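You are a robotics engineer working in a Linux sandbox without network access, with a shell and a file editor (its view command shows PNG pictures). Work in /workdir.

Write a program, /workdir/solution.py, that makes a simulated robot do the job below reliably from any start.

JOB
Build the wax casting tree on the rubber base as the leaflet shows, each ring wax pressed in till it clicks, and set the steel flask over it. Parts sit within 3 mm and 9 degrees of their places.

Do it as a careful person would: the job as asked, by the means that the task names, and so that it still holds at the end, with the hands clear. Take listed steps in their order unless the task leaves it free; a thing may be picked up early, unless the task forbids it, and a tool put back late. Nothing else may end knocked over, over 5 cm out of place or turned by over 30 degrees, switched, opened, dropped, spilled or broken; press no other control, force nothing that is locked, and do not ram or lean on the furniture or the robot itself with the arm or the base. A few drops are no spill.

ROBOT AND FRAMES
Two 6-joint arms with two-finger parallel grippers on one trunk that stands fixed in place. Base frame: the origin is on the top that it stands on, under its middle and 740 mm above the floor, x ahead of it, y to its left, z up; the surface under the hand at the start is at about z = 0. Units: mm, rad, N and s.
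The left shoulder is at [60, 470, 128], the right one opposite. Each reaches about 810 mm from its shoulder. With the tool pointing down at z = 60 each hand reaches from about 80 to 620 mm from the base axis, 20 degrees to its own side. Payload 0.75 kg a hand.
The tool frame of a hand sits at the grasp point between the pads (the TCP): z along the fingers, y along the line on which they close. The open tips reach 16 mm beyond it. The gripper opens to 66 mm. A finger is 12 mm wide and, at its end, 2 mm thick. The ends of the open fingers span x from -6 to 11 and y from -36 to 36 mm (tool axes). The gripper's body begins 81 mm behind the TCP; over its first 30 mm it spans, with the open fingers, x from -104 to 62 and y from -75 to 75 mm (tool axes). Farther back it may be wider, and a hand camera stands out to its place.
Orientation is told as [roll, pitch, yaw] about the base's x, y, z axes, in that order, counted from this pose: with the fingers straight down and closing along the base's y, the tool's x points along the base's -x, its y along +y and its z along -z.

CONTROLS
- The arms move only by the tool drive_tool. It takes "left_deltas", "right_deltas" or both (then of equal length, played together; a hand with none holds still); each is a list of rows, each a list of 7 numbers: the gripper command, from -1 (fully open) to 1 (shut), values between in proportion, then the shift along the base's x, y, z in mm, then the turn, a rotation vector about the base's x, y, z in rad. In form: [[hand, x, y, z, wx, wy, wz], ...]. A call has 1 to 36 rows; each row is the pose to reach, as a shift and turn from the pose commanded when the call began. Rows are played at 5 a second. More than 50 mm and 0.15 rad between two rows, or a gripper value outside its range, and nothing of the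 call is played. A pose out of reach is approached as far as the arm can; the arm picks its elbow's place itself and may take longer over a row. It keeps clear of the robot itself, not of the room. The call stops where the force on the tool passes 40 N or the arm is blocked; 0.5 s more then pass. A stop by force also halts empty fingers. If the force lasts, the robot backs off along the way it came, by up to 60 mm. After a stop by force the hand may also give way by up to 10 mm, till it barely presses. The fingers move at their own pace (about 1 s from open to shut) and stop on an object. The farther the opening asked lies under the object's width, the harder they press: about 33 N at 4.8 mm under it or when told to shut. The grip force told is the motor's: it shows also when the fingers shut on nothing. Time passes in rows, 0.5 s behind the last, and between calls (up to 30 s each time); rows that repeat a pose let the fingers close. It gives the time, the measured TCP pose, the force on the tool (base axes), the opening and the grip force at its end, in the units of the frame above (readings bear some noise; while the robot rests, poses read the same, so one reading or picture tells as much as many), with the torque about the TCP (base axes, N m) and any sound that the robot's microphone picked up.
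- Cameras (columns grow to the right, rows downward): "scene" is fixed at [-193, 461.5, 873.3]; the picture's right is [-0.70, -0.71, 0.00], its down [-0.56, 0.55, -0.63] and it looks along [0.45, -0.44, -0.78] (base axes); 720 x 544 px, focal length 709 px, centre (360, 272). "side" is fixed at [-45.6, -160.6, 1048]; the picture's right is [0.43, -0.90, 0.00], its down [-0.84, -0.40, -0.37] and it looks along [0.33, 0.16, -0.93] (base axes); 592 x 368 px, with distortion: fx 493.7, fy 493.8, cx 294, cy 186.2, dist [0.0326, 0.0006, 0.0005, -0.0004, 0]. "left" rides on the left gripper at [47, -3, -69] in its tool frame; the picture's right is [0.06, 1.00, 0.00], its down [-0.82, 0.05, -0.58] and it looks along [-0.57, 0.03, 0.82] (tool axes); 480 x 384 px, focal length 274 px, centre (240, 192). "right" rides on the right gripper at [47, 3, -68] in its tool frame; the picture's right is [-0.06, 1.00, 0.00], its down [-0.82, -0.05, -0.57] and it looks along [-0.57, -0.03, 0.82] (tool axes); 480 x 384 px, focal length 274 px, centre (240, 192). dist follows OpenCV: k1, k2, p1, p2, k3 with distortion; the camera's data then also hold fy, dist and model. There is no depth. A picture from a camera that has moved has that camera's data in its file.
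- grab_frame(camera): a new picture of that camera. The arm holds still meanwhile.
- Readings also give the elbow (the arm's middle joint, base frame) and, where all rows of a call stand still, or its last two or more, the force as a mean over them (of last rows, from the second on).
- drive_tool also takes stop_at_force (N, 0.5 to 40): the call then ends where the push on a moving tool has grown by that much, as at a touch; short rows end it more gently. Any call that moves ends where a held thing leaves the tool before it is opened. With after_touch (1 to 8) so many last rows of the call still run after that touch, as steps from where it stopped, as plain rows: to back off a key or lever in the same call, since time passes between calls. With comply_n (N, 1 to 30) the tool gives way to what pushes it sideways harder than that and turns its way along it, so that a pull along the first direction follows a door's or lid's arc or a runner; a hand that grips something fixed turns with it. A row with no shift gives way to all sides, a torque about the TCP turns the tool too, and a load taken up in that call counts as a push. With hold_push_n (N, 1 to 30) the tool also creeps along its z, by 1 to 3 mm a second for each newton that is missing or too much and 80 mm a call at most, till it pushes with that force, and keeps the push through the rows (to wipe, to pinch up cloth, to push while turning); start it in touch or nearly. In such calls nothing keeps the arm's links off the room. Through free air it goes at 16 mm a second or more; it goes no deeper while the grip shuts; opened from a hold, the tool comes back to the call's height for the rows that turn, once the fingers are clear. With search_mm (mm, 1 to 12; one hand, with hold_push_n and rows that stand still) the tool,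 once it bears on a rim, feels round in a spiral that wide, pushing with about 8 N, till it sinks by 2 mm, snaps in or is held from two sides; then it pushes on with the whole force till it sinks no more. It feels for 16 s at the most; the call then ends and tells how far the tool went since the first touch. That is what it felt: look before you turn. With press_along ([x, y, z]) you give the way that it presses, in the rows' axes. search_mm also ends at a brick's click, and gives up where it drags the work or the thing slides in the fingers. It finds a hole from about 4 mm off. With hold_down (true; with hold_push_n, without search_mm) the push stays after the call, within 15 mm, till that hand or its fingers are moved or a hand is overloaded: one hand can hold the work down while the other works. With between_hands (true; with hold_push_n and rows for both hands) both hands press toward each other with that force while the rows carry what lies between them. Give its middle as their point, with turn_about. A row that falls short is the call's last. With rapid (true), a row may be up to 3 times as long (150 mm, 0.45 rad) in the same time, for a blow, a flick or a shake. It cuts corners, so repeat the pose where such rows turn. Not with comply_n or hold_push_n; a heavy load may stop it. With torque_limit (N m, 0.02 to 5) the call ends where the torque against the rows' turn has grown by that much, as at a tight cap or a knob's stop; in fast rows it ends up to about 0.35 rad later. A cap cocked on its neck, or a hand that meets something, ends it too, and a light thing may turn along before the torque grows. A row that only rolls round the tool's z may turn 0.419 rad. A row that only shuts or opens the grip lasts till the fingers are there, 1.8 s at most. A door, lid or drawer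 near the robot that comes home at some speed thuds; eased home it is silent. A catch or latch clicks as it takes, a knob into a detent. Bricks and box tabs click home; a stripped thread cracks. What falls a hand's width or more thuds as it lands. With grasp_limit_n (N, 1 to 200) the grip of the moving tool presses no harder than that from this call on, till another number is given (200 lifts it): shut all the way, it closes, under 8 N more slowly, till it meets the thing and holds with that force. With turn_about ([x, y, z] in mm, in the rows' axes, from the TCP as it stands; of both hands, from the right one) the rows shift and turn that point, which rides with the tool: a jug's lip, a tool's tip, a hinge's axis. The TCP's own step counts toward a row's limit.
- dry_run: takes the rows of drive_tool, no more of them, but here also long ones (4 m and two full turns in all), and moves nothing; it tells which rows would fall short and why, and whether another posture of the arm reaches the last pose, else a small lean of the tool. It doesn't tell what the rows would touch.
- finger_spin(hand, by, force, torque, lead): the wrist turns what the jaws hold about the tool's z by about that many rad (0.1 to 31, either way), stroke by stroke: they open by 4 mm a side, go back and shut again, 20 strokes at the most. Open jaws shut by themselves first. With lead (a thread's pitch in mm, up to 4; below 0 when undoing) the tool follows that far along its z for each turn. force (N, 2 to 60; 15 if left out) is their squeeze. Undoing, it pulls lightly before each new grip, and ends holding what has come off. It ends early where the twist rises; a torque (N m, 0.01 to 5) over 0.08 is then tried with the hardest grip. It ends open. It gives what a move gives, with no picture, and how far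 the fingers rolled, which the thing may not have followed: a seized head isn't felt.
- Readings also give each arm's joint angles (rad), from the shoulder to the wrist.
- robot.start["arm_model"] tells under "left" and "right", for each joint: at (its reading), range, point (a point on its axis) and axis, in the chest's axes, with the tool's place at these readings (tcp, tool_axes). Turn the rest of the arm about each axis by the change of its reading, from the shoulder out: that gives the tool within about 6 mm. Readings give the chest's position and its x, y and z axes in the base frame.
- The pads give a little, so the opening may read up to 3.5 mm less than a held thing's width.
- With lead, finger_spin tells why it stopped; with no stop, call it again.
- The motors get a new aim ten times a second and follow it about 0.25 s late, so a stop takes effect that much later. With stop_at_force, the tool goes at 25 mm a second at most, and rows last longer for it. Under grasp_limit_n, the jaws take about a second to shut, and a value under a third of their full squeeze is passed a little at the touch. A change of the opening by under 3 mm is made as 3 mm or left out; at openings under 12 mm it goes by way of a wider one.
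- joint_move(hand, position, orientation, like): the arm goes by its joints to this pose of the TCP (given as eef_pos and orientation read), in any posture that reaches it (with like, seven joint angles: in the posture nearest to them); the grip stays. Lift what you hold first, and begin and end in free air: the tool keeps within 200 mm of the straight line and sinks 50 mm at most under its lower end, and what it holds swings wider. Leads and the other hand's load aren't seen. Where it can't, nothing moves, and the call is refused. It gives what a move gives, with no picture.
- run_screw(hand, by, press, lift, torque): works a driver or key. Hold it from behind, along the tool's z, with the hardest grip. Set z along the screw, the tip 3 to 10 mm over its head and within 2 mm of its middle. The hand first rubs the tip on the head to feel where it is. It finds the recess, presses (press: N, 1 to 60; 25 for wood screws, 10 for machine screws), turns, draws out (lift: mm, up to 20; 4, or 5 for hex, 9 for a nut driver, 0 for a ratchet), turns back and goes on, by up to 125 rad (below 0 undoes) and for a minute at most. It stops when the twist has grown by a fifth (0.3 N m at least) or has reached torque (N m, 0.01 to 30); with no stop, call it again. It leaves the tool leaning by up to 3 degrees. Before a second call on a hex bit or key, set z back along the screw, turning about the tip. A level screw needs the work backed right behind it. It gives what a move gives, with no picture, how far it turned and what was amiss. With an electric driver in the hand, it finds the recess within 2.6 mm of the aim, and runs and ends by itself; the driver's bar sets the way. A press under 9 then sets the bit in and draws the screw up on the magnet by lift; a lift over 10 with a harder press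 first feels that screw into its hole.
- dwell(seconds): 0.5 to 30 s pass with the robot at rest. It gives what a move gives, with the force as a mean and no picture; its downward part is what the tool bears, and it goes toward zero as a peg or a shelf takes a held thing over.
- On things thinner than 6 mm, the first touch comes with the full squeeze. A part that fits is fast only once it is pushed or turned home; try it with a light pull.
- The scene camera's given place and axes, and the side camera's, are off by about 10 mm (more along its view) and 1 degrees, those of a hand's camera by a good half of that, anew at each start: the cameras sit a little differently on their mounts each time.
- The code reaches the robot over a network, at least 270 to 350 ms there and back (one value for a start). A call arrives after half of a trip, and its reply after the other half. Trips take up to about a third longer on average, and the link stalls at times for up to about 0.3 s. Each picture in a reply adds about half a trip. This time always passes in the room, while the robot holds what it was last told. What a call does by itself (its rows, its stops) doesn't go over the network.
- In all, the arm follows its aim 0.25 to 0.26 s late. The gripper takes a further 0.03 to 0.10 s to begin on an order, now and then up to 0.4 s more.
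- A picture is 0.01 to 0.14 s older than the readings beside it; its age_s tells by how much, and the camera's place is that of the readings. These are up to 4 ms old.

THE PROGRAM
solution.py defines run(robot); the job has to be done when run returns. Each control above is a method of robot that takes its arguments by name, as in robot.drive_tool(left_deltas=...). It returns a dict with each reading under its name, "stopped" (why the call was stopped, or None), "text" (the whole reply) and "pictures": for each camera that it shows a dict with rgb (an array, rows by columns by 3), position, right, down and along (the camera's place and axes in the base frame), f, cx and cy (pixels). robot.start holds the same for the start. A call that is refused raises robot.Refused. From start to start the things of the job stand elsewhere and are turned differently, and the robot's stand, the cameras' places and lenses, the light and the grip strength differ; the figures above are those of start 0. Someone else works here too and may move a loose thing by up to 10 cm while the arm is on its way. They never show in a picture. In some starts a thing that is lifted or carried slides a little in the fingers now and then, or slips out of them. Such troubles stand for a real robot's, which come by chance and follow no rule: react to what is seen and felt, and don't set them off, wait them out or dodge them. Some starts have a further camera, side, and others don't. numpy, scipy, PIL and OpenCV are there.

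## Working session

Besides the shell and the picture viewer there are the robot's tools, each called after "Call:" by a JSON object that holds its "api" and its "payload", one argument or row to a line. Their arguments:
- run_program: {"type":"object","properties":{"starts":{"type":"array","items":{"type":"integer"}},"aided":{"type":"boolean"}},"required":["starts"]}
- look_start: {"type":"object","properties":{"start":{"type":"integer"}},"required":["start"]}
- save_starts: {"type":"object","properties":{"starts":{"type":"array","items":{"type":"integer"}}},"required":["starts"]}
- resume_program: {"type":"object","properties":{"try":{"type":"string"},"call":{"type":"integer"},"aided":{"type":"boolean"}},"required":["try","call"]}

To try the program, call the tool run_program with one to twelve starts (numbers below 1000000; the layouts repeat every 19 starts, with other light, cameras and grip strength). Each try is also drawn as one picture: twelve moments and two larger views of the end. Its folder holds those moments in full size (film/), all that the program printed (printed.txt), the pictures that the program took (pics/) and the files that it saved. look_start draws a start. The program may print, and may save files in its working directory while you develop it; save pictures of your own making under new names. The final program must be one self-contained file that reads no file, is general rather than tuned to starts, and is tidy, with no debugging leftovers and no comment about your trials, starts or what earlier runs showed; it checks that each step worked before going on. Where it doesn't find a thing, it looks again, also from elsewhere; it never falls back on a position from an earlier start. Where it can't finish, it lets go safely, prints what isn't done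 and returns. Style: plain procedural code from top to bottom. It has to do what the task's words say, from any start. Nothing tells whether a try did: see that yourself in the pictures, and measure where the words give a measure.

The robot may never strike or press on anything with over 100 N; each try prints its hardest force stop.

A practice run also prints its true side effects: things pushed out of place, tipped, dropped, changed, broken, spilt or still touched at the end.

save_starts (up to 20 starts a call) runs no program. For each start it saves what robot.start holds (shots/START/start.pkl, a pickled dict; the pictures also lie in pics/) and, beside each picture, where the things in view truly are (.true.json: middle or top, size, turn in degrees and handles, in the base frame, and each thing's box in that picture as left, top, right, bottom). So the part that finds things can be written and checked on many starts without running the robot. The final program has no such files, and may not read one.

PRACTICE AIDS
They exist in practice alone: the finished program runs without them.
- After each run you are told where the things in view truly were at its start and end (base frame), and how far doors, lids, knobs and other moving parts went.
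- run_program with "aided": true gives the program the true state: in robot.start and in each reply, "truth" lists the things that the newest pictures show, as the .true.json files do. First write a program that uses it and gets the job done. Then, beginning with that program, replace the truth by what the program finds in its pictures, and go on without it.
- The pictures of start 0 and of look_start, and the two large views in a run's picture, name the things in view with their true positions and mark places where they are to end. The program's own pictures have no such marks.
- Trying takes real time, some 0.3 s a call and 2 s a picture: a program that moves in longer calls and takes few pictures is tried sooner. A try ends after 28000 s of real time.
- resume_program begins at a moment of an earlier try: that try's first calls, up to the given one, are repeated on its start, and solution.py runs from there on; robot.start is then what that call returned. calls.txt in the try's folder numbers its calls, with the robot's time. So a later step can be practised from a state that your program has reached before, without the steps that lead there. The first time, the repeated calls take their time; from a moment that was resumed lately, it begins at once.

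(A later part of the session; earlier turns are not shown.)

```bash
cd /workdir && sed -n 1880,2320p solution.py
```

```text
def get_rid_of(arm, thing):
    """Sets a held thing down on a free spot, as near to a good resting pose as the hand can turn it."""
    lies, best = np.array([lie for _, lie in good_rests(thing.kind)]), (np.inf, None)
    turns = [turn(z=yaw) @ lie for lie in lies for yaw in ROUND]
    turns += [grasp.T @ turn(x=aside) @ thing.T for aside in (0, .3, -.3, .7, -.7)
              for grasp in fan(shift(), ROUND, np.linspace(-1.1, 1.1, 23), 0)]
    turns = sorted(((50 * norm(lies[:, 2, :3] - T[2, :3]).min(), T) for T in turns), key=first)
    for rank, spot in enumerate(free_spots(thing, arm.T)[::3]):
        points = surroundings(spot, thing)
        for price, T in turns:
            if price + rank / 2 + 6 > best[0]:
                break
            body = apply(T, thing.shape.cloud)
            T = shift(*spot - body.mean(0)[:2], .5 - body[:, 2].min()) @ T
            cost = pose_cost(arm, T @ inv(thing.T), arm.opening + 12, points, 35, .8)
            best = min(best, (price + rank / 2 + cost, T), key=first)
    if best[0] == np.inf:
        raise Trouble(f'there is no room to set the {title(thing)} down')
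    set_down(arm, thing, best[1])


def home(parent, seat):
    """Where a part belongs. Rings follow their runner's hub, but not the slack in its turn."""
    if parent.kind == 'runner':
        return pose(world.base.T[:3, :3], place(parent)[:3, 3]) @ seat
    return world.base.T @ (seat if parent is world.base else parent.seat @ seat)


def mouth(kind, parent, seat):
    """The thing that a part goes into or over, and the part's pose when it just begins to."""
    if kind in ('runner', 'spacer'):
        rod = next(t for t in tree() if t.kind == 'rod')
        return rod, upright(place(rod) @ shift(z=76))
    entry = place(parent) @ seat @ shift(z=dict(rod=16, flask=10.5).get(kind, STEM_TIP - COLLAR))
    return parent, pose(upright(world.base.T @ seat)[:3, :3], entry[:3, 3])


def stops(kind):
    """The heights above the mouth at which the hand stops to look."""
    return (118, 102, 80, 40, 12) if kind == 'flask' else (26, 12)


def fit_seat(arm, thing, parent, seat, rise=0.):
    """The seat for a held part; for a ring, turned as far as the hand needs room.

    Before the approach, which begins higher by rise, the part's pose comes to count from its like side that suits best.
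    """
    points, goal, found = surroundings(world.base.T[:2, 3], thing), home(parent, seat), []
    limit = (PI / 2 if rise else .2) * (thing.kind in RINGS)
    for S in SYMMETRIES[thing.kind][:None if rise else 1]:
        grip = inv(thing.T @ S)
        behind_rod = stem_hidden(thing, goal, goal @ grip @ arm.camera)[1]
        for swivel in np.linspace(-limit, limit, 2 * round(25 * limit) + 1):
            hand = goal @ turn(z=swivel) @ grip
            cost = min(30 * slack + pose_cost(arm, hand, arm.opening, points, rise, slack) for slack in (0, .5, 1))
            found.append((cost + swivel_cost(thing, swivel) + 70 * behind_rod, S, swivel))
    cost, S, swivel = min(found, key=first)
    if cost == np.inf:
        raise Trouble(f'the {title(thing)} cannot be mounted the way that it is held')
    thing.T, thing.gripped = thing.T @ S, thing.gripped @ S
    return seat @ turn(z=swivel)


def peek(pic, guide, over):
    """Looks at what a part goes into, from the nearest pose at which the fingers and their load leave it in sight."""
    def merit(hand):
        eye = amended(pic, T=hand @ arm.camera)
        shown = sample(clear, project(eye, marks)[None], cv2.INTER_NEAREST).mean()
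        return min(shown, enough) - .002 * norm(hand[:3, 3] - over[:3, 3])

    arm, clear, points = pic.arm, free_sight(pic), obstacles(pic.arm)
    kind, near = load(arm)[0].kind, cKDTree(points)
    if guide.kind == 'rod':
        marks, enough = apply(place(guide), (5.5 if kind in RINGS else 7) * circle(12) + 76 * UP), 1
    elif kind == 'rod':
        marks, enough = apply(guide.T, 8 * circle(12) + 22 * UP), 1
    else:
        marks, enough = cloud_of([guide]), .35 * (kind in RINGS)
    views = [shift(x, y, z) @ over for x, y in grid(-27, 27, -27, 27, 1.5) for z in (0, 18)]
    view = next(T for T in sorted(views, key=merit, reverse=True)
                if apart(T, over) < 1 or route_room(arm, [T], points, near)[0] > 3)
    settle_at(arm, view, 2.5)
    pic = watch(arm, guide, 12)
    if kind == 'rod':
        find_hole(pic)
    if apart(view, over) > 3:
        steer(arm, shift(z=-4) @ over)
    return pic


def sink(arm, goal):
    """Lowers the hand gently; tells whether it got as deep as the goal."""
    for _ in range(2):
        steer(arm, goal, 2.2, free=False)
        if arm.T[2, 3] < goal[2, 3] + 1.3:
            return True
    return False


def ease_down(arm, goal):
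    """Lowers the hand by millimetres to the goal, or till what it holds bears on its seat, too lightly to click."""
    for z in np.arange(arm.T[2, 3] - goal[2, 3] - 1, -3, -1):
        if not 0 < arm.T[2, 3] - goal[2, 3] < z + 3.6 or arm.force[2] > 8:
            break
        steer(arm, shift(z=z) @ goal, free=False)


def feel_in(arm, thing, guide, entry, start):
    """Lowers a part from the hand's pose start into or over something firm; tells whether it went on."""
    ring = thing.kind in RINGS
    settle_at(arm, shift(z=3.5) @ start, .7, 4)
    if sink(arm, shift(z=-3.5) @ start):
        if ring:
            ease_down(arm, shift(z=-7) @ start)
        else:
            sink(arm, shift(z=-6.3) @ start)
    watch(arm, None if guide.kind == 'rod' else guide)
    offset = diff(place(thing), entry())
    return offset[2] < (-5.2 if ring else -4.7) and norm(offset[:2]) < 2.7 and norm(offset[3:5]) < .12


def feel_socket(arm, ring, runner, seat, start, play):
    """Lowers a ring's stem into a runner's socket; tells whether it shows in there, within play of the middle.

    The stem, half hidden by the band, seems to lie a little beyond where it is.
    A runner is loose on the rod: a stem that jams tips it, and slips in when it is drawn toward the hub.
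    """
    sight = (place(ring) - arm.T @ arm.camera)[:3, 3] * [1, 1, 0]
    beyond = sight / norm(sight) * (1.3 if ring.width > 15 else .4)
    inward = -world.base.T[:3, :2] @ seat[:2, 3] / BRANCH
    draw, depth = .3, 3.4
    settle_at(arm, shift(*beyond + draw * inward + 3.5 * UP) @ start, .9, 4)
    while draw < 3 and depth < 8:
        steer(arm, shift(*beyond + draw * inward - depth * UP) @ start, 2.2, free=False)
        watch(arm, runner)
        tip = apply(inv(place(runner)), apply(place(ring), -STEM_TIP * UP) - beyond) - seat[:3, 3] + COLLAR * UP
        tipped = -place(runner)[:3, 2] @ inward
        if norm(tip[:2]) > 4 or norm(place(ring)[:2, 2]) > .17 or tipped > .065 and tip[2] > -1.3:
            break
        if tipped > .065:
            draw, depth = draw + 1, min(depth, 4.8)
        elif tip[2] < (-3 if depth > 6.4 else -4.2):
            return norm(tip[:2]) < play
        else:
            depth += min(5.3 + tip[2], 2)
    return False


def let_down(arm, thing, goal):
    """Slides a part that has gone on down to its seat."""
    for _ in range(6):
        height = place(thing)[2, 3] - goal[2, 3]
        if height < 1 or thing.kind in RINGS:
            break
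        steer(arm, shift(z=max(height - 20, -2)) @ goal @ inv(thing.T), 3, free=False)


def insert(arm, thing, parent, seat):
    """Lines a held part up over its place, feels it in with light touches, lets it down and lets go."""
    def entry():
        return mouth(thing.kind, parent, seat)[1]

    def hand(height, probe=(0, 0)):
        return shift(*probe, height) @ entry() @ inv(thing.T)

    guide, heights = mouth(thing.kind, parent, seat)[0], stops(thing.kind)
    seat = fit_seat(arm, thing, parent, seat, entry()[2, 3] + heights[0] - home(parent, seat)[2, 3])
    visit(arm, hand(heights[0] + 4))
    pic = watch(arm, world.base if guide.kind == 'rod' else guide, 25)
    for height in heights[1:-1]:
        settle_at(arm, hand(height), 1.5)
        watch(arm, guide)
    for probe in PROBES:
        seat = fit_seat(arm, thing, parent, seat)
        pic = peek(pic, guide, hand(heights[-1]))
        seat = fit_seat(arm, thing, parent, seat)
        if guide.kind == 'runner':
            if feel_socket(arm, thing, guide, seat, hand(0, 1.6 * probe), 1.6 + 2.2 * norm(probe)):
                break
        elif feel_in(arm, thing, guide, entry, hand(0, probe)):
            let_down(arm, thing, home(parent, seat))
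            break
        lift(arm, 10)
    else:
        raise Trouble(f'the {title(thing)} does not go in')
    thing.host, thing.seat = parent, shift(*seat[:3, 3])
    let_go(arm, thing, parent)
    thing.T = thing.seat @ turn(z=yaw_of(thing.T))
    watch(arm, thing, 12)


def straighten(ring):
    """Takes a mounted ring from above and sets it, with what it is fixed to, square with the base."""
    parent, seat = ring.owner, ring.seat
    way, S, remainder = plan_twist(ring, home(parent, seat))
    take_hold(way)
    ring.T = ring.T @ S
    arm, height, gripped = way.arm, way.arm.T[2, 3] - .5, inv(way.arm.T) @ place(ring)
    for _ in range(3):
        watch(arm, ring)
        error = diff(home(parent, seat) @ turn(z=-remainder), place(ring)) * [1, 1, 0, 0, 0, 1]
        if norm(error * [1, 1, 0, 0, 0, 30]) < 1:
            break
        grip, error[2] = inv(place(ring)) @ arm.T, height - arm.T[2, 3]
        steer(arm, nudge(place(ring), error) @ grip, 2, free=False)
        if ring.clicks < 1 and arm.T[2, 3] > height + 3.5:  # drawn out of its socket
            vars(ring).update(owner=arm, T=gripped, gripped=gripped)
            lift(arm, 20)
            return insert(arm, ring, parent, seat)
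        ring.T = seat @ turn(z=yaw_of(inv(place(parent)) @ arm.T @ inv(grip)))
    let_go(arm, ring, parent)


def askew(ring):
    """Whether a mounted ring is too far from its place, or too much turned in its socket."""
    error = diff(place(ring), home(ring.owner, ring.seat))
    return norm(error[:2]) > 1.8 or ring.clicks < 1 and abs(ring.T[1, 0]) > .06


def hover_over(rings):
    """Brings a fingertip over each of two opposite rings, or both over one; gives the arm and its pose on the tops."""
    x, y = rings[0].seat[:2, 3]
    opening, yaws = (2 * BRANCH - 1.5, np.arctan2(y, x) + ROUND[3::6]) if len(rings) > 1 else (3, ROUND[::3])
    top = shift(*np.mean([apply(place(r), r.shape.cloud.max(0) * UP) for r in rings], 0)) @ turn(z=yaw_of(world.base.T))
    points = surroundings(top[:2, 3], *rings)
    cost, arm, G = min(((pose_cost(arm, top @ G, opening, points, 45) + .003 * apart(arm.T, top), arm, G)
                        for arm in world.arms for yaw in yaws for tilt in TILTS
                        for G in [turn(z=yaw) @ turn(y=tilt) @ DOWN @ shift(x=4.9 * np.sign(tilt))]),
                       key=first)
    if cost == np.inf:
        raise Trouble('neither arm can press the rings in')
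    visit(arm, shift(z=max(100 - top[2, 3], 25)) @ top @ G)
    set_opening(arm, opening)
    return arm, G


def ring_tops(arm, rings, slide=0):
    """Looks at the rings; gives the pose midway between their tops."""
    pic = watch(arm, rings[0], slide)
    if not refit(pic, rings[-1]):
        watch(arm, rings[-1], slide)
    tops = [apply(place(ring), ring.shape.cloud.max(0) * UP) for ring in rings]
    return shift(*np.mean(tops, 0)) @ turn(z=yaw_of(place(rings[0].owner)))


def clicks_due(rings):
    return int(sum(1 - ring.clicks for ring in rings))


def bear_down(arm, rings):
    """Pushes straight down, harder step by step, till the rings click; gives up if the tree begins to lean."""
    touch, q = arm.T, joints(arm, arm.aim)
    most_force, most_drift = 12 + 10 * len(rings) + rings[0].presses, 1.6 + .7 * rings[0].presses
    for _ in range(22):
        drift = diff(touch, arm.T) * [1, 1, 0, 1, 1, 1]
        if not clicks_due(rings) or arm.force[2] > most_force or norm(drift[:2]) > most_drift:
            break
        q = q + .6 * (joints_for(arm, nudge(arm.T, drift)) - joints_for(arm, arm.T))
        q = q - jacobian(arm, q, arm.T[:3, 3])[2] * (3 if arm.force[2] < 30 else 2) / STIFFNESS
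        move(arm, [q] * 3)
    move(arm, [aim_for(arm, shift(z=1) @ arm.T)], 3)


def press(rings):
    """Presses rings in till they click. Opposite rings are pressed together, as one alone would tip the runner."""
    for attempt in range(7):
        arm, G = hover_over(rings)
        steer(arm, shift(z=9) @ ring_tops(arm, rings, 25) @ G)
        top = ring_tops(arm, rings)
        if attempt > 1:
            follow_turn(rings[0].owner, .06)
        crooked = sorted(filter(askew, rings), key=lambda ring: -abs(ring.T[1, 0]))
        if not crooked or attempt > 2 and abs(crooked[0].T[1, 0]) < .1 or attempt == 6:
            break
        straighten(crooked[0])
    settle_at(arm, shift(z=3.5) @ top @ G, .8, 4)
    world.touched = [ring for ring in rings if ring.clicks < 1]
    for ring in rings:
        ring.presses += 1
    steer(arm, shift(z=-2) @ top @ G, 2.5, free=False)
    bear_down(arm, rings)
    lift(arm, max(100 - top[2, 3], 25))
    if clicks_due(rings):
        raise Trouble(f'a {title(rings[0])} did not click')
    for ring in rings:
        ring.clicks = 1
    ring_tops(arm, rings, 12)
    if askew(rings[0]):
        straighten(rings[0])


# ---------------------------------------------------------------- the job

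def mount(kind, colour, parent, seat):
    """Fetches a part, by way of a spot on the table if need be, and puts it in its seat."""
    if any(t.kind == kind and np.array_equal(t.seat[:, 3], seat[:, 3]) for t in load(parent)):
        return
    for _ in range(6):
        for arm in world.arms:
            for thing in load(arm)[:1]:
                if (thing.kind, thing.colour) == (kind, colour):
                    insert(arm, thing, parent, seat)
                    return
                get_rid_of(arm, thing)
        rise = mouth(kind, parent, seat)[1][2, 3] + stops(kind)[0] - home(parent, seat)[2, 3]
        fallen = [t for t in loose(kind, colour) if not t.rest]  # best fetched before the tree grows over them
        plan = plan_step(fallen or loose(kind, colour), home(parent, seat), rise)
        pick_up(plan)
        if plan.rest:
            set_down(plan.arm, plan.thing, plan.goal)
        elif plan.goal is None:
            get_rid_of(plan.arm, plan.thing)
    raise Trouble(f'no good grip was found on the {colour} part')


def press_all():
    """Presses in the rings that have not clicked, and then any that have come loose meanwhile."""
    for rings in 3 * ring_groups():
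        if any(ring.clicks < 1 and ring.presses < 5 for ring in rings):
            press(rings)


def study_base():
    """Finds how the square hole in the base is turned, and from which side the tree is best built."""
    for arm, view in views_around(apply(world.base.T, 22 * UP), 3):
        visit(arm, view)
        if find_hole(watch(arm, world.base, 25)):
            return choose_front()
    raise Trouble('the hole in the base does not show')


def check_tree():
    """Looks the tree over from three sides: every ring has to show in its seat, and the top has to stand square."""
    seen = [t for pic in pictures_from(views_around(apply(world.base.T, 70 * UP), 3)) for t in pic.shown]
    unseen = [t for t in all_but(*seen) if t.kind in RINGS and t.owner]
    if unseen:
        mark_astray(*unseen)
        raise Trouble(f'a {title(unseen[0])} does not show in its seat')
    crooked = [ring for ring in load(part('runner', 'yellow')) if askew(ring)]
    if len(crooked) > 1:
        straighten(crooked[0])


def build_tree():
    """Does those of the leaflet's steps that are not yet done, in their order."""
    base, rod = world.base, part('rod', 'red')
    if not load(base) and not rod.owner:
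        study_base()
    mount('rod', 'red', base, shift(z=6))
    for colour, ring_colour, height in (('orange', 'blue', 22), ('yellow', 'green', 68)):
        if colour == 'yellow':
            mount('spacer', 'red', rod, shift(z=28))
        mount('runner', colour, base, shift(z=height))
        runner = part('runner', colour)
        for socket in SOCKETS:
            mount(ring_colour, ring_colour, runner, shift(*socket, 12 + COLLAR))
        press_all()
    mount('purple', 'purple', rod, shift(z=76 + COLLAR) @ QUARTERS[1])  # crosswise, the fingers have room
    press_all()
    if part('flask', 'steel').owner is None:
        check_tree()
    mount('flask', 'steel', base, shift(z=6))


def draw_back(arm):
    """Draws a hand out as it came in; where that is barred, back along its fingers or else away from the robot."""
    with suppress(NoWay):
        return steer(arm, shift(*30 * arm.way_out) @ arm.T, free=False)
    away = min((arm.T[:3, 3] - [0 * UP, arm.shoulder]) * [1, 1, 0], key=norm)
    for side in (-arm.T[:3, 2], .9 * away / norm(away) + .4 * UP):
        with suppress(NoWay):
            return drive(arm, [shift(*distance * side) @ arm.aim for distance in range(5, 35, 5)])


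def free_hands():
    """Notes what has left the fingers, lets go of what they hold in vain, and draws the hands out of the work."""
    for arm in world.arms:
        barred = 'out of reach' in arm.reply['text']
        if has_lost_hold(arm):
            thing = load(arm)[0]
            put(thing, place(thing), None)
            mark_astray(thing)
        if not load(arm) and arm.grip > .99:
            set_opening(arm, arm.opening + 12)
        if barred or arm.T[2, 3] < 130:
            draw_back(arm)


def recover(after_setback):
    """Finds again whatever has gone astray; if nothing has, a held part is set down to be taken anew."""
    work = min((arm.T for arm in world.arms), key=lambda T: T[2, 3])
    free_hands()
    if after_setback and not world.astray:
        for arm in filter(load, world.arms):
            get_rid_of(arm, load(arm)[0])
        check_surroundings(work)
    while world.astray:
        search(world.astray[0])
        del world.astray[0]


def progress():
    """The number of seats taken and clicks heard so far."""
    return sum(t.clicks + (t.seat is not None) for t in world.things)


def clear_hands():
    """Sets down what the hands still hold, and parks the arms."""
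    for arm in world.arms * 2:
        try:
            free_hands()
            for thing in load(arm)[:1]:
                get_rid_of(arm, thing)
            park(arm)
        except (Trouble, ValueError) as trouble:
            print(f'Setback: {trouble}.')


def run(robot):
    """Works on till the job is done, or till setbacks no longer lead to progress."""
    world.robot = robot
    world.arms = [new_arm(name, robot.start) for name in ('left', 'right')]
    setbacks = []
    while len(setbacks) < 40 and setbacks.count(progress()) < 8:
        try:
            if world.base is None:
                survey()
            recover(bool(setbacks))
            build_tree()
            break
        except (Trouble, ValueError) as trouble:
            print(f'Setback: {trouble}.')
            setbacks.append(progress())
    clear_hands()
    seated = [(t.kind, t.colour) for t in (tree() if world.base else []) if t.clicks == 1 or t.kind not in RINGS]
    undone = [f'{count - seated.count(key)} {title(new_thing(*key, None))}'
              for key, count in WANTED.items() if seated.count(key) < count]
    print(f'Not done; still to be seated: {", ".join(undone)}.' if undone else 'The tree stands in its flask.')
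```

Call:
{"api": "run_program", "payload": {
  "starts": [225,226,227,228,229,230,231,232,233,234]
}}

```text
start 225: the program ran to its end; ended at 1803 s after 899 calls; force stops 0; side effects: none; picture: runs/063_start225/film.png
truly, at the start (base frame, mm): rubber sprue base middle [385.0, -159.0, 11.0], turned -10.0 degrees; red sprue rod middle [360.0, 120.0, 42.0], turned -90.0 degrees; orange wax runner middle [104.0, 284.0, 6.0], turned 112.0 degrees; red wax spacer middle [152.0, 0.0, 17.0], turned -1.0 degrees; yellow wax runner middle [420.0, 301.0, 6.0], turned -158.0 degrees; steel casting flask middle [387.0, -401.0, 60.0], turned -75.0 degrees; blue ring wax middle [270.0, 310.0, 25.0], turned 0.0 degrees; blue ring wax middle [270.0, 270.0, 25.0], turned 0.0 degrees; blue ring wax middle [270.0, 230.0, 25.0], turned 0.0 degrees; blue ring wax middle [270.0, 190.0, 25.0], turned 0.0 degrees; green ring wax middle [416.0, 50.0, 4.0], turned -59.0 degrees; green ring wax middle [295.0, -59.0, 4.0], turned 45.0 degrees; green ring wax middle [182.0, -359.0, 4.0], turned -126.0 degrees; green ring wax middle [363.0, -301.0, 4.0], turned 111.0 degrees; purple ring wax middle [236.0, 107.0, 5.0], turned 130.0 degrees; casting leaflet middle [590.0, -50.0, 133.0], turned -89.0 degrees
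truly, at the end (base frame, mm): rubber sprue base middle [386.0, -158.0, 11.0], turned -10.0 degrees; red sprue rod middle [386.0, -158.0, 44.0], turned 170.0 degrees; orange wax runner middle [386.0, -158.0, 28.0], turned 80.0 degrees; red wax spacer middle [387.0, -158.0, 51.0], turned 74.0 degrees; yellow wax runner middle [387.0, -158.0, 74.0], turned -100.0 degrees; steel casting flask middle [386.0, -158.0, 66.0], turned -54.0 degrees; blue ring wax middle [359.0, -153.0, 43.0], turned 81.0 degrees; blue ring wax middle [382.0, -185.0, 43.0], turned 81.0 degrees; blue ring wax middle [391.0, -131.0, 43.0], turned 81.0 degrees; blue ring wax middle [413.0, -163.0, 43.0], turned -104.0 degrees; green ring wax middle [414.0, -163.0, 89.0], turned 81.0 degrees; green ring wax middle [382.0, -185.0, 89.0], turned 83.0 degrees; green ring wax middle [359.0, -153.0, 89.0], turned 79.0 degrees; green ring wax middle [391.0, -131.0, 89.0], turned 79.0 degrees; purple ring wax middle [386.0, -158.0, 93.0], turned 76.0 degrees
Setback: the orange runner does not show where it was.
The tree stands in its flask.

start 226: the program ran to its end; ended at 1733 s after 854 calls; force stops 1, the hardest at 40 N; side effects: none; picture: runs/063_start226/film.png
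truly, at the start (base frame, mm): rubber sprue base middle [66.0, -143.0, 11.0], turned -153.0 degrees; red sprue rod middle [360.0, 120.0, 42.0], turned -90.0 degrees; orange wax runner middle [156.0, 329.0, 6.0], turned -10.0 degrees; red wax spacer middle [363.0, 19.0, 17.0], turned 176.0 degrees; yellow wax runner middle [300.0, 426.0, 6.0], turned 112.0 degrees; steel casting flask middle [389.0, -256.0, 60.0], turned 39.0 degrees; blue ring wax middle [270.0, 310.0, 25.0], turned 0.0 degrees; blue ring wax middle [270.0, 270.0, 25.0], turned 0.0 degrees; blue ring wax middle [270.0, 230.0, 25.0], turned 0.0 degrees; blue ring wax middle [270.0, 190.0, 25.0], turned 0.0 degrees; green ring wax middle [300.0, 7.0, 4.0], turned 155.0 degrees; green ring wax middle [300.0, 91.0, 4.0], turned 134.0 degrees; green ring wax middle [208.0, -242.0, 4.0], turned -90.0 degrees; green ring wax middle [431.0, -104.0, 4.0], turned 148.0 degrees; purple ring wax middle [341.0, -358.0, 5.0], turned -89.0 degrees; casting leaflet middle [614.0, -46.0, 133.0], turned -90.0 degrees
truly, at the end (base frame, mm): rubber sprue base middle [65.0, -141.0, 11.0], turned -154.0 degrees; red sprue rod middle [65.0, -140.0, 44.0], turned 26.0 degrees; orange wax runner middle [65.0, -140.0, 28.0], turned 117.0 degrees; red wax spacer middle [65.0, -140.0, 51.0], turned -73.0 degrees; yellow wax runner middle [64.0, -139.0, 74.0], turned -153.0 degrees; steel casting flask middle [65.0, -140.0, 66.0], turned 95.0 degrees; blue ring wax middle [90.0, -128.0, 43.0], turned -61.0 degrees; blue ring wax middle [41.0, -153.0, 43.0], turned 120.0 degrees; blue ring wax middle [78.0, -165.0, 43.0], turned -64.0 degrees; blue ring wax middle [53.0, -116.0, 43.0], turned -66.0 degrees; green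 ring wax middle [52.0, -114.0, 89.0], turned 117.0 degrees; green ring wax middle [77.0, -164.0, 89.0], turned 116.0 degrees; green ring wax middle [89.0, -126.0, 89.0], turned 115.0 degrees; green ring wax middle [40.0, -151.0, 89.0], turned 116.0 degrees; purple ring wax middle [64.0, -138.0, 94.0], turned -148.0 degrees
Setback: a green ring did not click.
Setback: a green ring did not click.
Setback: a green ring did not click.
Setback: the right arm was stopped: stopped in row 3 (right hand): the force on the tool passed its limit at 40 N (the readings are from after the stop); the commanded pose is now the measured one.
Setback: a green ring did not click.
Not done; still to be seated: 2 green ring.

start 227: the program ran to its end; ended at 1794 s after 871 calls; force stops 1, the hardest at 40 N; side effects: none; picture: runs/063_start227/film.png
truly, at the start (base frame, mm): rubber sprue base middle [21.0, -134.0, 11.0], turned -29.0 degrees; red sprue rod middle [310.0, 120.0, 42.0], turned -90.0 degrees; orange wax runner middle [160.0, -54.0, 6.0], turned 166.0 degrees; red wax spacer middle [382.0, 15.0, 17.0], turned -76.0 degrees; yellow wax runner middle [136.0, 149.0, 6.0], turned -147.0 degrees; steel casting flask middle [349.0, -103.0, 60.0], turned -60.0 degrees; blue ring wax middle [220.0, 310.0, 25.0], turned 0.0 degrees; blue ring wax middle [220.0, 270.0, 25.0], turned 0.0 degrees; blue ring wax middle [220.0, 230.0, 25.0], turned 0.0 degrees; blue ring wax middle [220.0, 190.0, 25.0], turned 0.0 degrees; green ring wax middle [313.0, 28.0, 4.0], turned 56.0 degrees; green ring wax middle [129.0, -201.0, 4.0], turned -21.0 degrees; green ring wax middle [339.0, -280.0, 4.0], turned 157.0 degrees; green ring wax middle [301.0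, -378.0, 4.0], turned -123.0 degrees; purple ring wax middle [187.0, -369.0, 5.0], turned -53.0 degrees; casting leaflet middle [536.0, 1.0, 133.0], turned -89.0 degrees
truly, at the end (base frame, mm): rubber sprue base middle [24.0, -134.0, 11.0], turned -29.0 degrees; red sprue rod middle [24.0, -134.0, 44.0], turned 151.0 degrees; orange wax runner middle [24.0, -134.0, 28.0], turned -118.0 degrees; red wax spacer middle [24.0, -134.0, 51.0], turned -100.0 degrees; yellow wax runner middle [24.0, -134.0, 74.0], turned -28.0 degrees; steel casting flask middle [24.0, -134.0, 66.0], turned -28.0 degrees; blue ring wax middle [48.0, -147.0, 43.0], turned 64.0 degrees; blue ring wax middle [11.0, -158.0, 43.0], turned 62.0 degrees; blue ring wax middle [-1.0, -121.0, 43.0], turned 63.0 degrees; blue ring wax middle [37.0, -110.0, 43.0], turned 64.0 degrees; green ring wax middle [37.0, -109.0, 89.0], turned -121.0 degrees; green ring wax middle [11.0, -158.0, 89.0], turned -117.0 degrees; green ring wax middle [48.0, -147.0, 89.0], turned -120.0 degrees; green ring wax middle [0.0, -120.0, 89.0], turned -120.0 degrees; purple ring wax middle [24.0, -134.0, 93.0], turned -118.0 degrees
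Setback: the green ring does not show where it was.
Setback: the right arm was stopped: stopped in row 6 (right hand): the force on the tool passed its limit at 40 N (the readings are from after the stop); the commanded pose is now the measured one.
Setback: a green ring did not click.
Setback: a green ring did not click.
Setback: a green ring did not click.
Setback: the purple ring cannot be mounted the way that it is held.
Setback: the purple ring does not show where it was.
The tree stands in its flask.

start 228: the program ran to its end; ended at 1407 s after 705 calls; force stops 0; side effects: none; picture: runs/063_start228/film.png
truly, at the start (base frame, mm): rubber sprue base middle [222.0, 23.0, 11.0], turned -16.0 degrees; red sprue rod middle [360.0, 120.0, 42.0], turned -90.0 degrees; orange wax runner middle [99.0, 190.0, 6.0], turned 65.0 degrees; red wax spacer middle [406.0, -145.0, 17.0], turned 177.0 degrees; yellow wax runner middle [442.0, 409.0, 6.0], turned -158.0 degrees; steel casting flask middle [372.0, -364.0, 60.0], turned -162.0 degrees; blue ring wax middle [270.0, 310.0, 25.0], turned 0.0 degrees; blue ring wax middle [270.0, 270.0, 25.0], turned 0.0 degrees; blue ring wax middle [270.0, 230.0, 25.0], turned 0.0 degrees; blue ring wax middle [270.0, 190.0, 25.0], turned 0.0 degrees; green ring wax middle [247.0, -87.0, 4.0], turned 140.0 degrees; green ring wax middle [416.0, -50.0, 4.0], turned -109.0 degrees; green ring wax middle [116.0, -90.0, 4.0], turned 36.0 degrees; green ring wax middle [407.0, 3.0, 4.0], turned -64.0 degrees; purple ring wax middle [311.0, -220.0, 5.0], turned -68.0 degrees; casting leaflet middle [586.0, 73.0, 133.0], turned -84.0 degrees
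truly, at the end (base frame, mm): rubber sprue base middle [223.0, 23.0, 11.0], turned -16.0 degrees; red sprue rod middle [223.0, 23.0, 44.0], turned 74.0 degrees; orange wax runner middle [223.0, 23.0, 28.0], turned 74.0 degrees; red wax spacer middle [223.0, 22.0, 51.0], turned -124.0 degrees; yellow wax runner middle [223.0, 22.0, 74.0], turned -16.0 degrees; steel casting flask middle [223.0, 24.0, 66.0], turned -119.0 degrees; blue ring wax middle [230.0, 49.0, 43.0], turned -14.0 degrees; blue ring wax middle [249.0, 15.0, 43.0], turned 163.0 degrees; blue ring wax middle [196.0, 30.0, 43.0], turned -17.0 degrees; blue ring wax middle [215.0, -4.0, 43.0], turned -17.0 degrees; green ring wax middle [249.0, 15.0, 89.0], turned -13.0 degrees; green ring wax middle [215.0, -4.0, 89.0], turned -16.0 degrees; green ring wax middle [196.0, 30.0, 89.0], turned -15.0 degrees; green ring wax middle [230.0, 49.0, 89.0], turned -16.0 degrees; purple ring wax middle [223.0, 23.0, 93.0], turned 164.0 degrees
The tree stands in its flask.

start 229: the program ran to its end; ended at 1491 s after 725 calls; force stops 0; side effects: none; picture: runs/063_start229/film.png
truly, at the start (base frame, mm): rubber sprue base middle [285.0, 15.0, 11.0], turned -95.0 degrees; red sprue rod middle [360.0, 120.0, 42.0], turned -90.0 degrees; orange wax runner middle [260.0, 408.0, 6.0], turned 14.0 degrees; red wax spacer middle [183.0, 42.0, 17.0], turned -92.0 degrees; yellow wax runner middle [598.0, 228.0, 6.0], turned 128.0 degrees; steel casting flask middle [117.0, -216.0, 60.0], turned 131.0 degrees; blue ring wax middle [270.0, 310.0, 25.0], turned 0.0 degrees; blue ring wax middle [270.0, 270.0, 25.0], turned 0.0 degrees; blue ring wax middle [270.0, 230.0, 25.0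], turned 0.0 degrees; blue ring wax middle [270.0, 190.0, 25.0], turned 0.0 degrees; green ring wax middle [406.0, 12.0, 4.0], turned 106.0 degrees; green ring wax middle [408.0, -117.0, 4.0], turned 166.0 degrees; green ring wax middle [366.0, -229.0, 4.0], turned 179.0 degrees; purple ring wax middle [255.0, 106.0, 5.0], turned 88.0 degrees; casting leaflet middle [564.0, -54.0, 133.0], turned -86.0 degrees
truly, at the end (base frame, mm): rubber sprue base middle [285.0, 15.0, 11.0], turned -95.0 degrees; red sprue rod middle [285.0, 15.0, 44.0], turned 86.0 degrees; orange wax runner middle [285.0, 15.0, 28.0], turned -5.0 degrees; red wax spacer middle [284.0, 15.0, 51.0], turned -106.0 degrees; yellow wax runner middle [285.0, 15.0, 74.0], turned 86.0 degrees; steel casting flask middle [285.0, 16.0, 66.0], turned -25.0 degrees; blue ring wax middle [257.0, 18.0, 43.0], turned 82.0 degrees; blue ring wax middle [282.0, -12.0, 43.0], turned 84.0 degrees; blue ring wax middle [287.0, 43.0, 43.0], turned -97.0 degrees; blue ring wax middle [312.0, 13.0, 43.0], turned -93.0 degrees; green ring wax middle [257.0, 17.0, 89.0], turned 84.0 degrees; green ring wax middle [287.0, 43.0, 89.0], turned 82.0 degrees; green ring wax middle [283.0, -12.0, 89.0], turned 87.0 degrees; green ring wax middle [312.0, 14.0, 89.0], turned 86.0 degrees; purple ring wax middle [285.0, 15.0, 93.0], turned 84.0 degrees
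The tree stands in its flask.

start 230: the program ran to its end; ended at 1635 s after 870 calls; force stops 0; side effects: none; picture: runs/063_start230/film.png
truly, at the start (base frame, mm): rubber sprue base middle [139.0, 230.0, 11.0], turned -101.0 degrees; red sprue rod middle [360.0, 120.0, 42.0], turned -90.0 degrees; orange wax runner middle [340.0, 267.0, 6.0], turned 170.0 degrees; red wax spacer middle [250.0, -32.0, 17.0], turned 50.0 degrees; yellow wax runner middle [206.0, 422.0, 6.0], turned -91.0 degrees; steel casting flask middle [336.0, -221.0, 60.0], turned 132.0 degrees; blue ring wax middle [270.0, 310.0, 25.0], turned 0.0 degrees; blue ring wax middle [270.0, 270.0, 25.0], turned 0.0 degrees; blue ring wax middle [270.0, 230.0, 25.0], turned 0.0 degrees; blue ring wax middle [270.0, 190.0, 25.0], turned 0.0 degrees; green ring wax middle [387.0, -6.0, 4.0], turned 82.0 degrees; green ring wax middle [97.0, -303.0, 4.0], turned -49.0 degrees; green ring wax middle [471.0, -28.0, 4.0], turned -91.0 degrees; green ring wax middle [310.0, -57.0, 4.0], turned 121.0 degrees; purple ring wax middle [426.0, -95.0, 5.0], turned 55.0 degrees
truly, at the end (base frame, mm): rubber sprue base middle [138.0, 226.0, 11.0], turned -101.0 degrees; red sprue rod middle [138.0, 225.0, 44.0], turned 77.0 degrees; orange wax runner middle [138.0, 225.0, 28.0], turned 167.0 degrees; red wax spacer middle [138.0, 225.0, 51.0], turned -140.0 degrees; yellow wax runner middle [138.0, 225.0, 74.0], turned 164.0 degrees; steel casting flask middle [139.0, 226.0, 66.0], turned -66.0 degrees; blue ring wax middle [165.0, 219.0, 43.0], turned -101.0 degrees; blue ring wax middle [132.0, 199.0, 43.0], turned 76.0 degrees; blue ring wax middle [144.0, 252.0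, 43.0], turned 79.0 degrees; blue ring wax middle [112.0, 231.0, 43.0], turned 78.0 degrees; green ring wax middle [146.0, 251.0, 89.0], turned -106.0 degrees; green ring wax middle [165.0, 217.0, 89.0], turned -108.0 degrees; green ring wax middle [112.0, 232.0, 89.0], turned -104.0 degrees; green ring wax middle [131.0, 198.0, 89.0], turned -107.0 degrees; purple ring wax middle [138.0, 224.0, 93.0], turned 72.0 degrees
Setback: the red spacer does not show where it was.
Setback: a green ring did not click.
Setback: a green ring did not click.
Setback: the left arm was stopped: stopped in row 5 (left hand): the held thing left the tool; the commanded pose is now the measured one.
The tree stands in its flask.

start 231: the program ran to its end; ended at 1596 s after 830 calls; force stops 0; side effects: none; picture: runs/063_start231/film.png
truly, at the start (base frame, mm): rubber sprue base middle [146.0, -80.0, 11.0], turned -63.0 degrees; red sprue rod middle [260.0, 120.0, 42.0], turned -90.0 degrees; orange wax runner middle [342.0, 50.0, 6.0], turned -161.0 degrees; red wax spacer middle [323.0, -212.0, 17.0], turned -67.0 degrees; yellow wax runner middle [422.0, 361.0, 6.0], turned -139.0 degrees; steel casting flask middle [300.0, -59.0, 60.0], turned -95.0 degrees; blue ring wax middle [170.0, 310.0, 25.0], turned 0.0 degrees; blue ring wax middle [170.0, 270.0, 25.0], turned 0.0 degrees; blue ring wax middle [170.0, 230.0, 25.0], turned 0.0 degrees; blue ring wax middle [170.0, 190.0, 25.0], turned 0.0 degrees; green ring wax middle [241.0, -253.0, 4.0], turned -43.0 degrees; green ring wax middle [-16.0, -95.0, 4.0], turned -108.0 degrees; green ring wax middle [279.0, -200.0, 4.0], turned -153.0 degrees; green ring wax middle [-38.0, -303.0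, 4.0], turned 38.0 degrees; purple ring wax middle [141.0, 62.0, 5.0], turned 35.0 degrees; casting leaflet middle [507.0, -49.0, 133.0], turned -93.0 degrees
truly, at the end (base frame, mm): rubber sprue base middle [147.0, -79.0, 11.0], turned -63.0 degrees; red sprue rod middle [147.0, -78.0, 44.0], turned -63.0 degrees; orange wax runner middle [147.0, -78.0, 28.0], turned -153.0 degrees; red wax spacer middle [148.0, -78.0, 51.0], turned 27.0 degrees; yellow wax runner middle [147.0, -78.0, 74.0], turned -63.0 degrees; steel casting flask middle [147.0, -79.0, 66.0], turned -98.0 degrees; blue ring wax middle [123.0, -91.0, 43.0], turned 117.0 degrees; blue ring wax middle [135.0, -54.0, 43.0], turned 114.0 degrees; blue ring wax middle [160.0, -103.0, 43.0], turned -64.0 degrees; blue ring wax middle [172.0, -66.0, 43.0], turned -65.0 degrees; green ring wax middle [172.0, -65.0, 89.0], turned 117.0 degrees; green ring wax middle [123.0, -90.0, 89.0], turned 117.0 degrees; green ring wax middle [160.0, -102.0, 89.0], turned 113.0 degrees; green ring wax middle [135.0, -53.0, 89.0], turned 118.0 degrees; purple ring wax middle [147.0, -78.0, 93.0], turned -60.0 degrees
Setback: the purple ring does not show where it was.
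The tree stands in its flask.

start 232: the program ran to its end; ended at 1298 s after 658 calls; force stops 0; side effects: none; picture: runs/063_start232/film.png
truly, at the start (base frame, mm): rubber sprue base middle [305.0, 3.0, 11.0], turned 104.0 degrees; red sprue rod middle [360.0, 120.0, 42.0], turned -90.0 degrees; orange wax runner middle [360.0, 272.0, 6.0], turned -79.0 degrees; red wax spacer middle [230.0, -137.0, 17.0], turned -157.0 degrees; yellow wax runner middle [196.0, 182.0, 6.0], turned -18.0 degrees; steel casting flask middle [337.0, -243.0, 60.0], turned -87.0 degrees; blue ring wax middle [270.0, 310.0, 25.0], turned 0.0 degrees; blue ring wax middle [270.0, 270.0, 25.0], turned 0.0 degrees; blue ring wax middle [270.0, 230.0, 25.0], turned 0.0 degrees; blue ring wax middle [270.0, 190.0, 25.0], turned 0.0 degrees; green ring wax middle [414.0, -19.0, 4.0], turned 144.0 degrees; green ring wax middle [136.0, 22.0, 4.0], turned 150.0 degrees; green ring wax middle [161.0, -168.0, 4.0], turned -169.0 degrees; green ring wax middle [341.0, -378.0, 4.0], turned -9.0 degrees; purple ring wax middle [423.0, -185.0, 5.0], turned 5.0 degrees; casting leaflet middle [584.0, 66.0, 133.0], turned -88.0 degrees
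truly, at the end (base frame, mm): rubber sprue base middle [306.0, 4.0, 11.0], turned 104.0 degrees; red sprue rod middle [306.0, 4.0, 44.0], turned -76.0 degrees; orange wax runner middle [306.0, 4.0, 28.0], turned -166.0 degrees; red wax spacer middle [306.0, 4.0, 51.0], turned -27.0 degrees; yellow wax runner middle [306.0, 4.0, 74.0], turned -166.0 degrees; steel casting flask middle [305.0, 4.0, 66.0], turned -45.0 degrees; blue ring wax middle [333.0, 11.0, 43.0], turned -77.0 degrees; blue ring wax middle [279.0, -3.0, 43.0], turned 103.0 degrees; blue ring wax middle [313.0, -23.0, 43.0], turned 103.0 degrees; blue ring wax middle [299.0, 31.0, 43.0], turned -77.0 degrees; green ring wax middle [279.0, -3.0, 89.0], turned 103.0 degrees; green ring wax middle [299.0, 31.0, 89.0], turned 105.0 degrees; green ring wax middle [313.0, -23.0, 89.0], turned 104.0 degrees; green ring wax middle [333.0, 11.0, 89.0], turned 106.0 degrees; purple ring wax middle [306.0, 4.0, 93.0], turned -77.0 degrees
Setback: a purple ring did not click.
The tree stands in its flask.

start 233: the program ran to its end; ended at 1433 s after 741 calls; force stops 0; side effects: none; picture: runs/063_start233/film.png
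truly, at the start (base frame, mm): rubber sprue base middle [332.0, 8.0, 11.0], turned -40.0 degrees; red sprue rod middle [360.0, 120.0, 42.0], turned -90.0 degrees; orange wax runner middle [386.0, 211.0, 6.0], turned -75.0 degrees; red wax spacer middle [148.0, 9.0, 17.0], turned 3.0 degrees; yellow wax runner middle [430.0, 431.0, 6.0], turned -60.0 degrees; steel casting flask middle [341.0, -218.0, 60.0], turned 92.0 degrees; blue ring wax middle [270.0, 310.0, 25.0], turned 0.0 degrees; blue ring wax middle [270.0, 270.0, 25.0], turned 0.0 degrees; blue ring wax middle [270.0, 230.0, 25.0], turned 0.0 degrees; blue ring wax middle [270.0, 190.0, 25.0], turned 0.0 degrees; green ring wax middle [350.0, -387.0, 4.0], turned 22.0 degrees; green ring wax middle [458.0, -106.0, 4.0], turned 68.0 degrees; green ring wax middle [467.0, -221.0, 4.0], turned 59.0 degrees; green ring wax middle [527.0, -267.0, 4.0], turned 118.0 degrees; purple ring wax middle [301.0, -428.0, 5.0], turned 177.0 degrees; casting leaflet middle [604.0, 32.0, 133.0], turned -92.0 degrees
truly, at the end (base frame, mm): rubber sprue base middle [332.0, 8.0, 11.0], turned -40.0 degrees; red sprue rod middle [332.0, 8.0, 44.0], turned -40.0 degrees; orange wax runner middle [332.0, 7.0, 28.0], turned -130.0 degrees; red wax spacer middle [333.0, 8.0, 51.0], turned -37.0 degrees; yellow wax runner middle [332.0, 7.0, 74.0], turned -130.0 degrees; steel casting flask middle [332.0, 8.0, 66.0], turned 82.0 degrees; blue ring wax middle [311.0, 25.0, 43.0], turned 50.0 degrees; blue ring wax middle [353.0, -10.0, 43.0], turned -129.0 degrees; blue ring wax middle [315.0, -14.0, 43.0], turned 51.0 degrees; blue ring wax middle [350.0, 29.0, 43.0], turned -130.0 degrees; green ring wax middle [311.0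, 25.0, 89.0], turned -128.0 degrees; green ring wax middle [353.0, -10.0, 89.0], turned -127.0 degrees; green ring wax middle [350.0, 28.0, 89.0], turned -132.0 degrees; green ring wax middle [315.0, -14.0, 89.0], turned -128.0 degrees; purple ring wax middle [332.0, 8.0, 93.0], turned 50.0 degrees
Setback: a green ring did not click.
The tree stands in its flask.

start 234: the program ran to its end; ended at 1460 s after 729 calls; force stops 0; side effects: none; picture: runs/063_start234/film.png
truly, at the start (base frame, mm): rubber sprue base middle [291.0, -3.0, 11.0], turned 3.0 degrees; red sprue rod middle [360.0, 120.0, 42.0], turned -90.0 degrees; orange wax runner middle [440.0, 200.0, 6.0], turned 83.0 degrees; red wax spacer middle [484.0, 13.0, 17.0], turned 120.0 degrees; yellow wax runner middle [361.0, 377.0, 6.0], turned 97.0 degrees; steel casting flask middle [382.0, -181.0, 60.0], turned 16.0 degrees; blue ring wax middle [270.0, 310.0, 25.0], turned 0.0 degrees; blue ring wax middle [270.0, 270.0, 25.0], turned 0.0 degrees; blue ring wax middle [270.0, 230.0, 25.0], turned 0.0 degrees; blue ring wax middle [270.0, 190.0, 25.0], turned 0.0 degrees; green ring wax middle [344.0, -296.0, 4.0], turned -146.0 degrees; green ring wax middle [134.0, -140.0, 4.0], turned 102.0 degrees; green ring wax middle [239.0, -418.0, 4.0], turned -171.0 degrees; green ring wax middle [466.0, -250.0, 4.0], turned 11.0 degrees; purple ring wax middle [173.0, -282.0, 5.0], turned 33.0 degrees; casting leaflet middle [623.0, 72.0, 133.0], turned -89.0 degrees
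truly, at the end (base frame, mm): rubber sprue base middle [293.0, -5.0, 11.0], turned 3.0 degrees; red sprue rod middle [293.0, -5.0, 44.0], turned 92.0 degrees; orange wax runner middle [293.0, -5.0, 28.0], turned 92.0 degrees; red wax spacer middle [293.0, -5.0, 51.0], turned 150.0 degrees; yellow wax runner middle [293.0, -4.0, 74.0], turned 2.0 degrees; steel casting flask middle [292.0, -5.0, 66.0], turned 50.0 degrees; blue ring wax middle [265.0, -6.0, 43.0], turned 93.0 degrees; blue ring wax middle [294.0, -32.0, 43.0], turned 92.0 degrees; blue ring wax middle [292.0, 23.0, 43.0], turned -86.0 degrees; blue ring wax middle [320.0, -4.0, 43.0], turned -87.0 degrees; green ring wax middle [266.0, -5.0, 89.0], turned 94.0 degrees; green ring wax middle [294.0, -32.0, 89.0], turned 93.0 degrees; green ring wax middle [292.0, 23.0, 89.0], turned 92.0 degrees; green ring wax middle [321.0, -3.0, 89.0], turned 94.0 degrees; purple ring wax middle [293.0, -4.0, 93.0], turned -89.0 degrees
Setback: the orange runner does not show where it was.
The tree stands in its flask.
```

```bash
cd /workdir
ls runs/063_start226; head -5 runs/063_start226/calls.txt; grep -c . runs/063_start226/calls.txt; cat src/dev.py; cat src/resume.py
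```

```text
calls.txt
film
film.png
pics
printed.txt
solution.py
1 0.9 s joint_move
2 3.6 s drive_tool
3 4.8 s joint_move
4 7.8 s drive_tool
5 9.7 s drive_tool
854
import pickle as _pk, time as _tm, os as _os, sys as _sys, glob as _gl
np.set_printoptions(precision=2,suppress=True,linewidth=220)
_sys.path.insert(0,'/workdir');DEG=np.r_[1,1,1,57.3,57.3,57.3]
class _Dev:
    def __init__(s,robot,n=0):
        s.r=robot;s.n=n;s.Refused=robot.Refused;s.start=robot.start;s.truth={};s.t0=_tm.time();s.time=0
        s.f=open('log.txt','w',buffering=1);s.c=open('replies.txt','w',buffering=1);s.note(robot.start)
    def note(s,rep):
        for t in rep.get('truth') or []: s.truth.setdefault(t['name'],[])
        if rep.get('truth'): s.last_truth=rep['truth']
    def __getattr__(s,name):
        fn=getattr(s.r,name)
        def call(**kw):
            s.n+=1;rep=fn(**kw);s.note(rep);s.time=rep.get('time',s.time)
            if name!='grab_frame':
                h=kw.get('hand') or ('left' if 'left_deltas' in kw else 'right')
                skip=('left_','right_','left joints','right joints','chest','time','pictures','text','truth','stops so')
                extra={k:v for k,v in rep.items() if not k.startswith(skip) and v}
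                opt={k:(len(v) if 'deltas' in k else v) for k,v in kw.items() if k not in('position','orientation','like','hand')}
                s.c.write(f"#{s.n} t{rep.get('time')} {name[:5]} {opt} {rep.get(h+'_eef_pos')} F{rep.get(h+'_ft_force')} o{rep.get(h+'_opening')} g{rep.get(h+'_finger_force')} {extra or ''}\n")
            return rep
        return call
def log(*a):
    if world.robot is not None and isinstance(world.robot,_Dev): print(f'#{world.robot.n}',*a,file=world.robot.f)
    else: print(*a)
def _strip():
    for t in world.things: t.shape=None
    s=_pk.dumps({k:v for k,v in vars(world).items() if k!='robot'})
    for t in world.things: t.shape=SHAPES[t.kind]
    return s
def _unstrip(s):
    world.back_wall=735;world.bumps=[];vars(world).update(_pk.loads(s))
    if not isinstance(world.astray,list): world.astray=[]
    for t in world.things: t.shape=SHAPES[t.kind];vars(t).setdefault('seat',None);vars(t).setdefault('clicks',int(vars(t).get('clicked',0)));vars(t).setdefault('presses',0);vars(t).setdefault('host',None);vars(t).setdefault('tried',[])
    for a in world.arms: vars(a).setdefault('lag',USUAL_LAG.copy());a.owner=None;vars(a).setdefault('way_out',UP)
def checkpoint(tag=''):
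    open(f'ck_{world.robot.n}.pkl','wb').write(_strip());log('CHECKPOINT',tag,f'real {_tm.time()-world.robot.t0:.0f}s sim {world.robot.time:.0f}s')
def resume(robot,folder,n):
    _unstrip(open(f'/workdir/runs/{folder}/ck_{n}.pkl','rb').read());sp=part('spacer','red')
    if sp.owner is not None and sp.owner is world.base: sp.owner=part('rod','red');sp.T=sp.seat=shift(z=28)
    world.robot=_Dev(robot,n)
_look=look
def look(arm):
    pic=_look(arm);pic.n=world.robot.n
    _os.makedirs('v',exist_ok=True)
    _pk.dump((arm.name,{k:v for k,v in vars(pic).items() if k not in('arm','luma','chroma','masks','rgb')},cv2.imencode('.png',pic.rgb)[1],_strip(),getattr(world.robot,'__dict__',{}).get('last_truth')),open(f'v/{pic.n}.pkl','wb'))
    return pic
def load_pic(folder,n):
    name,d,png,w,truth=_pk.load(open(f'/workdir/runs/{folder}/v/{n}.pkl','rb'));_unstrip(w)
    return develop(Record(arm=[a for a in world.arms if a.name==name][0],rgb=cv2.imdecode(png,1),truth=truth,**d))
def find(kind,colour=None): return [t for t in world.things if t.kind==kind and colour in(None,t.colour) and t.owner is None]
def tru(word):
    return [(t['centre'],t.get('yaw'),t.get('tilt')) for t in world.robot.last_truth if word in t['name']]

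_run=run
def new_arm(name,start): return [a for a in world.arms if a.name==name][0]
class _Stop(Exception): pass
_mount=mount
def mount(kind,*a):
    if kind=='spacer': raise _Stop
    _mount(kind,*a)
def run(robot):
    resume(robot,'058_start195',240);world.robot.n=642
    r=robot.dwell(seconds=.5)
    for arm in world.arms:
        take_readings(arm,r);arm.aim,arm.aim_known,arm.grip=arm.read,False,1-arm.opening/33
    world.base.T=shift(12,13,0)@world.base.T
    for ring in ring_groups()[0]: ring.clicks=1
    lost=[t for t in ring_groups()[1] if t.seat[1,3]>0][0]
    put(lost,place(lost),None);mark_astray(lost)
    try: _run(world.robot)
    except _Stop: pass
```

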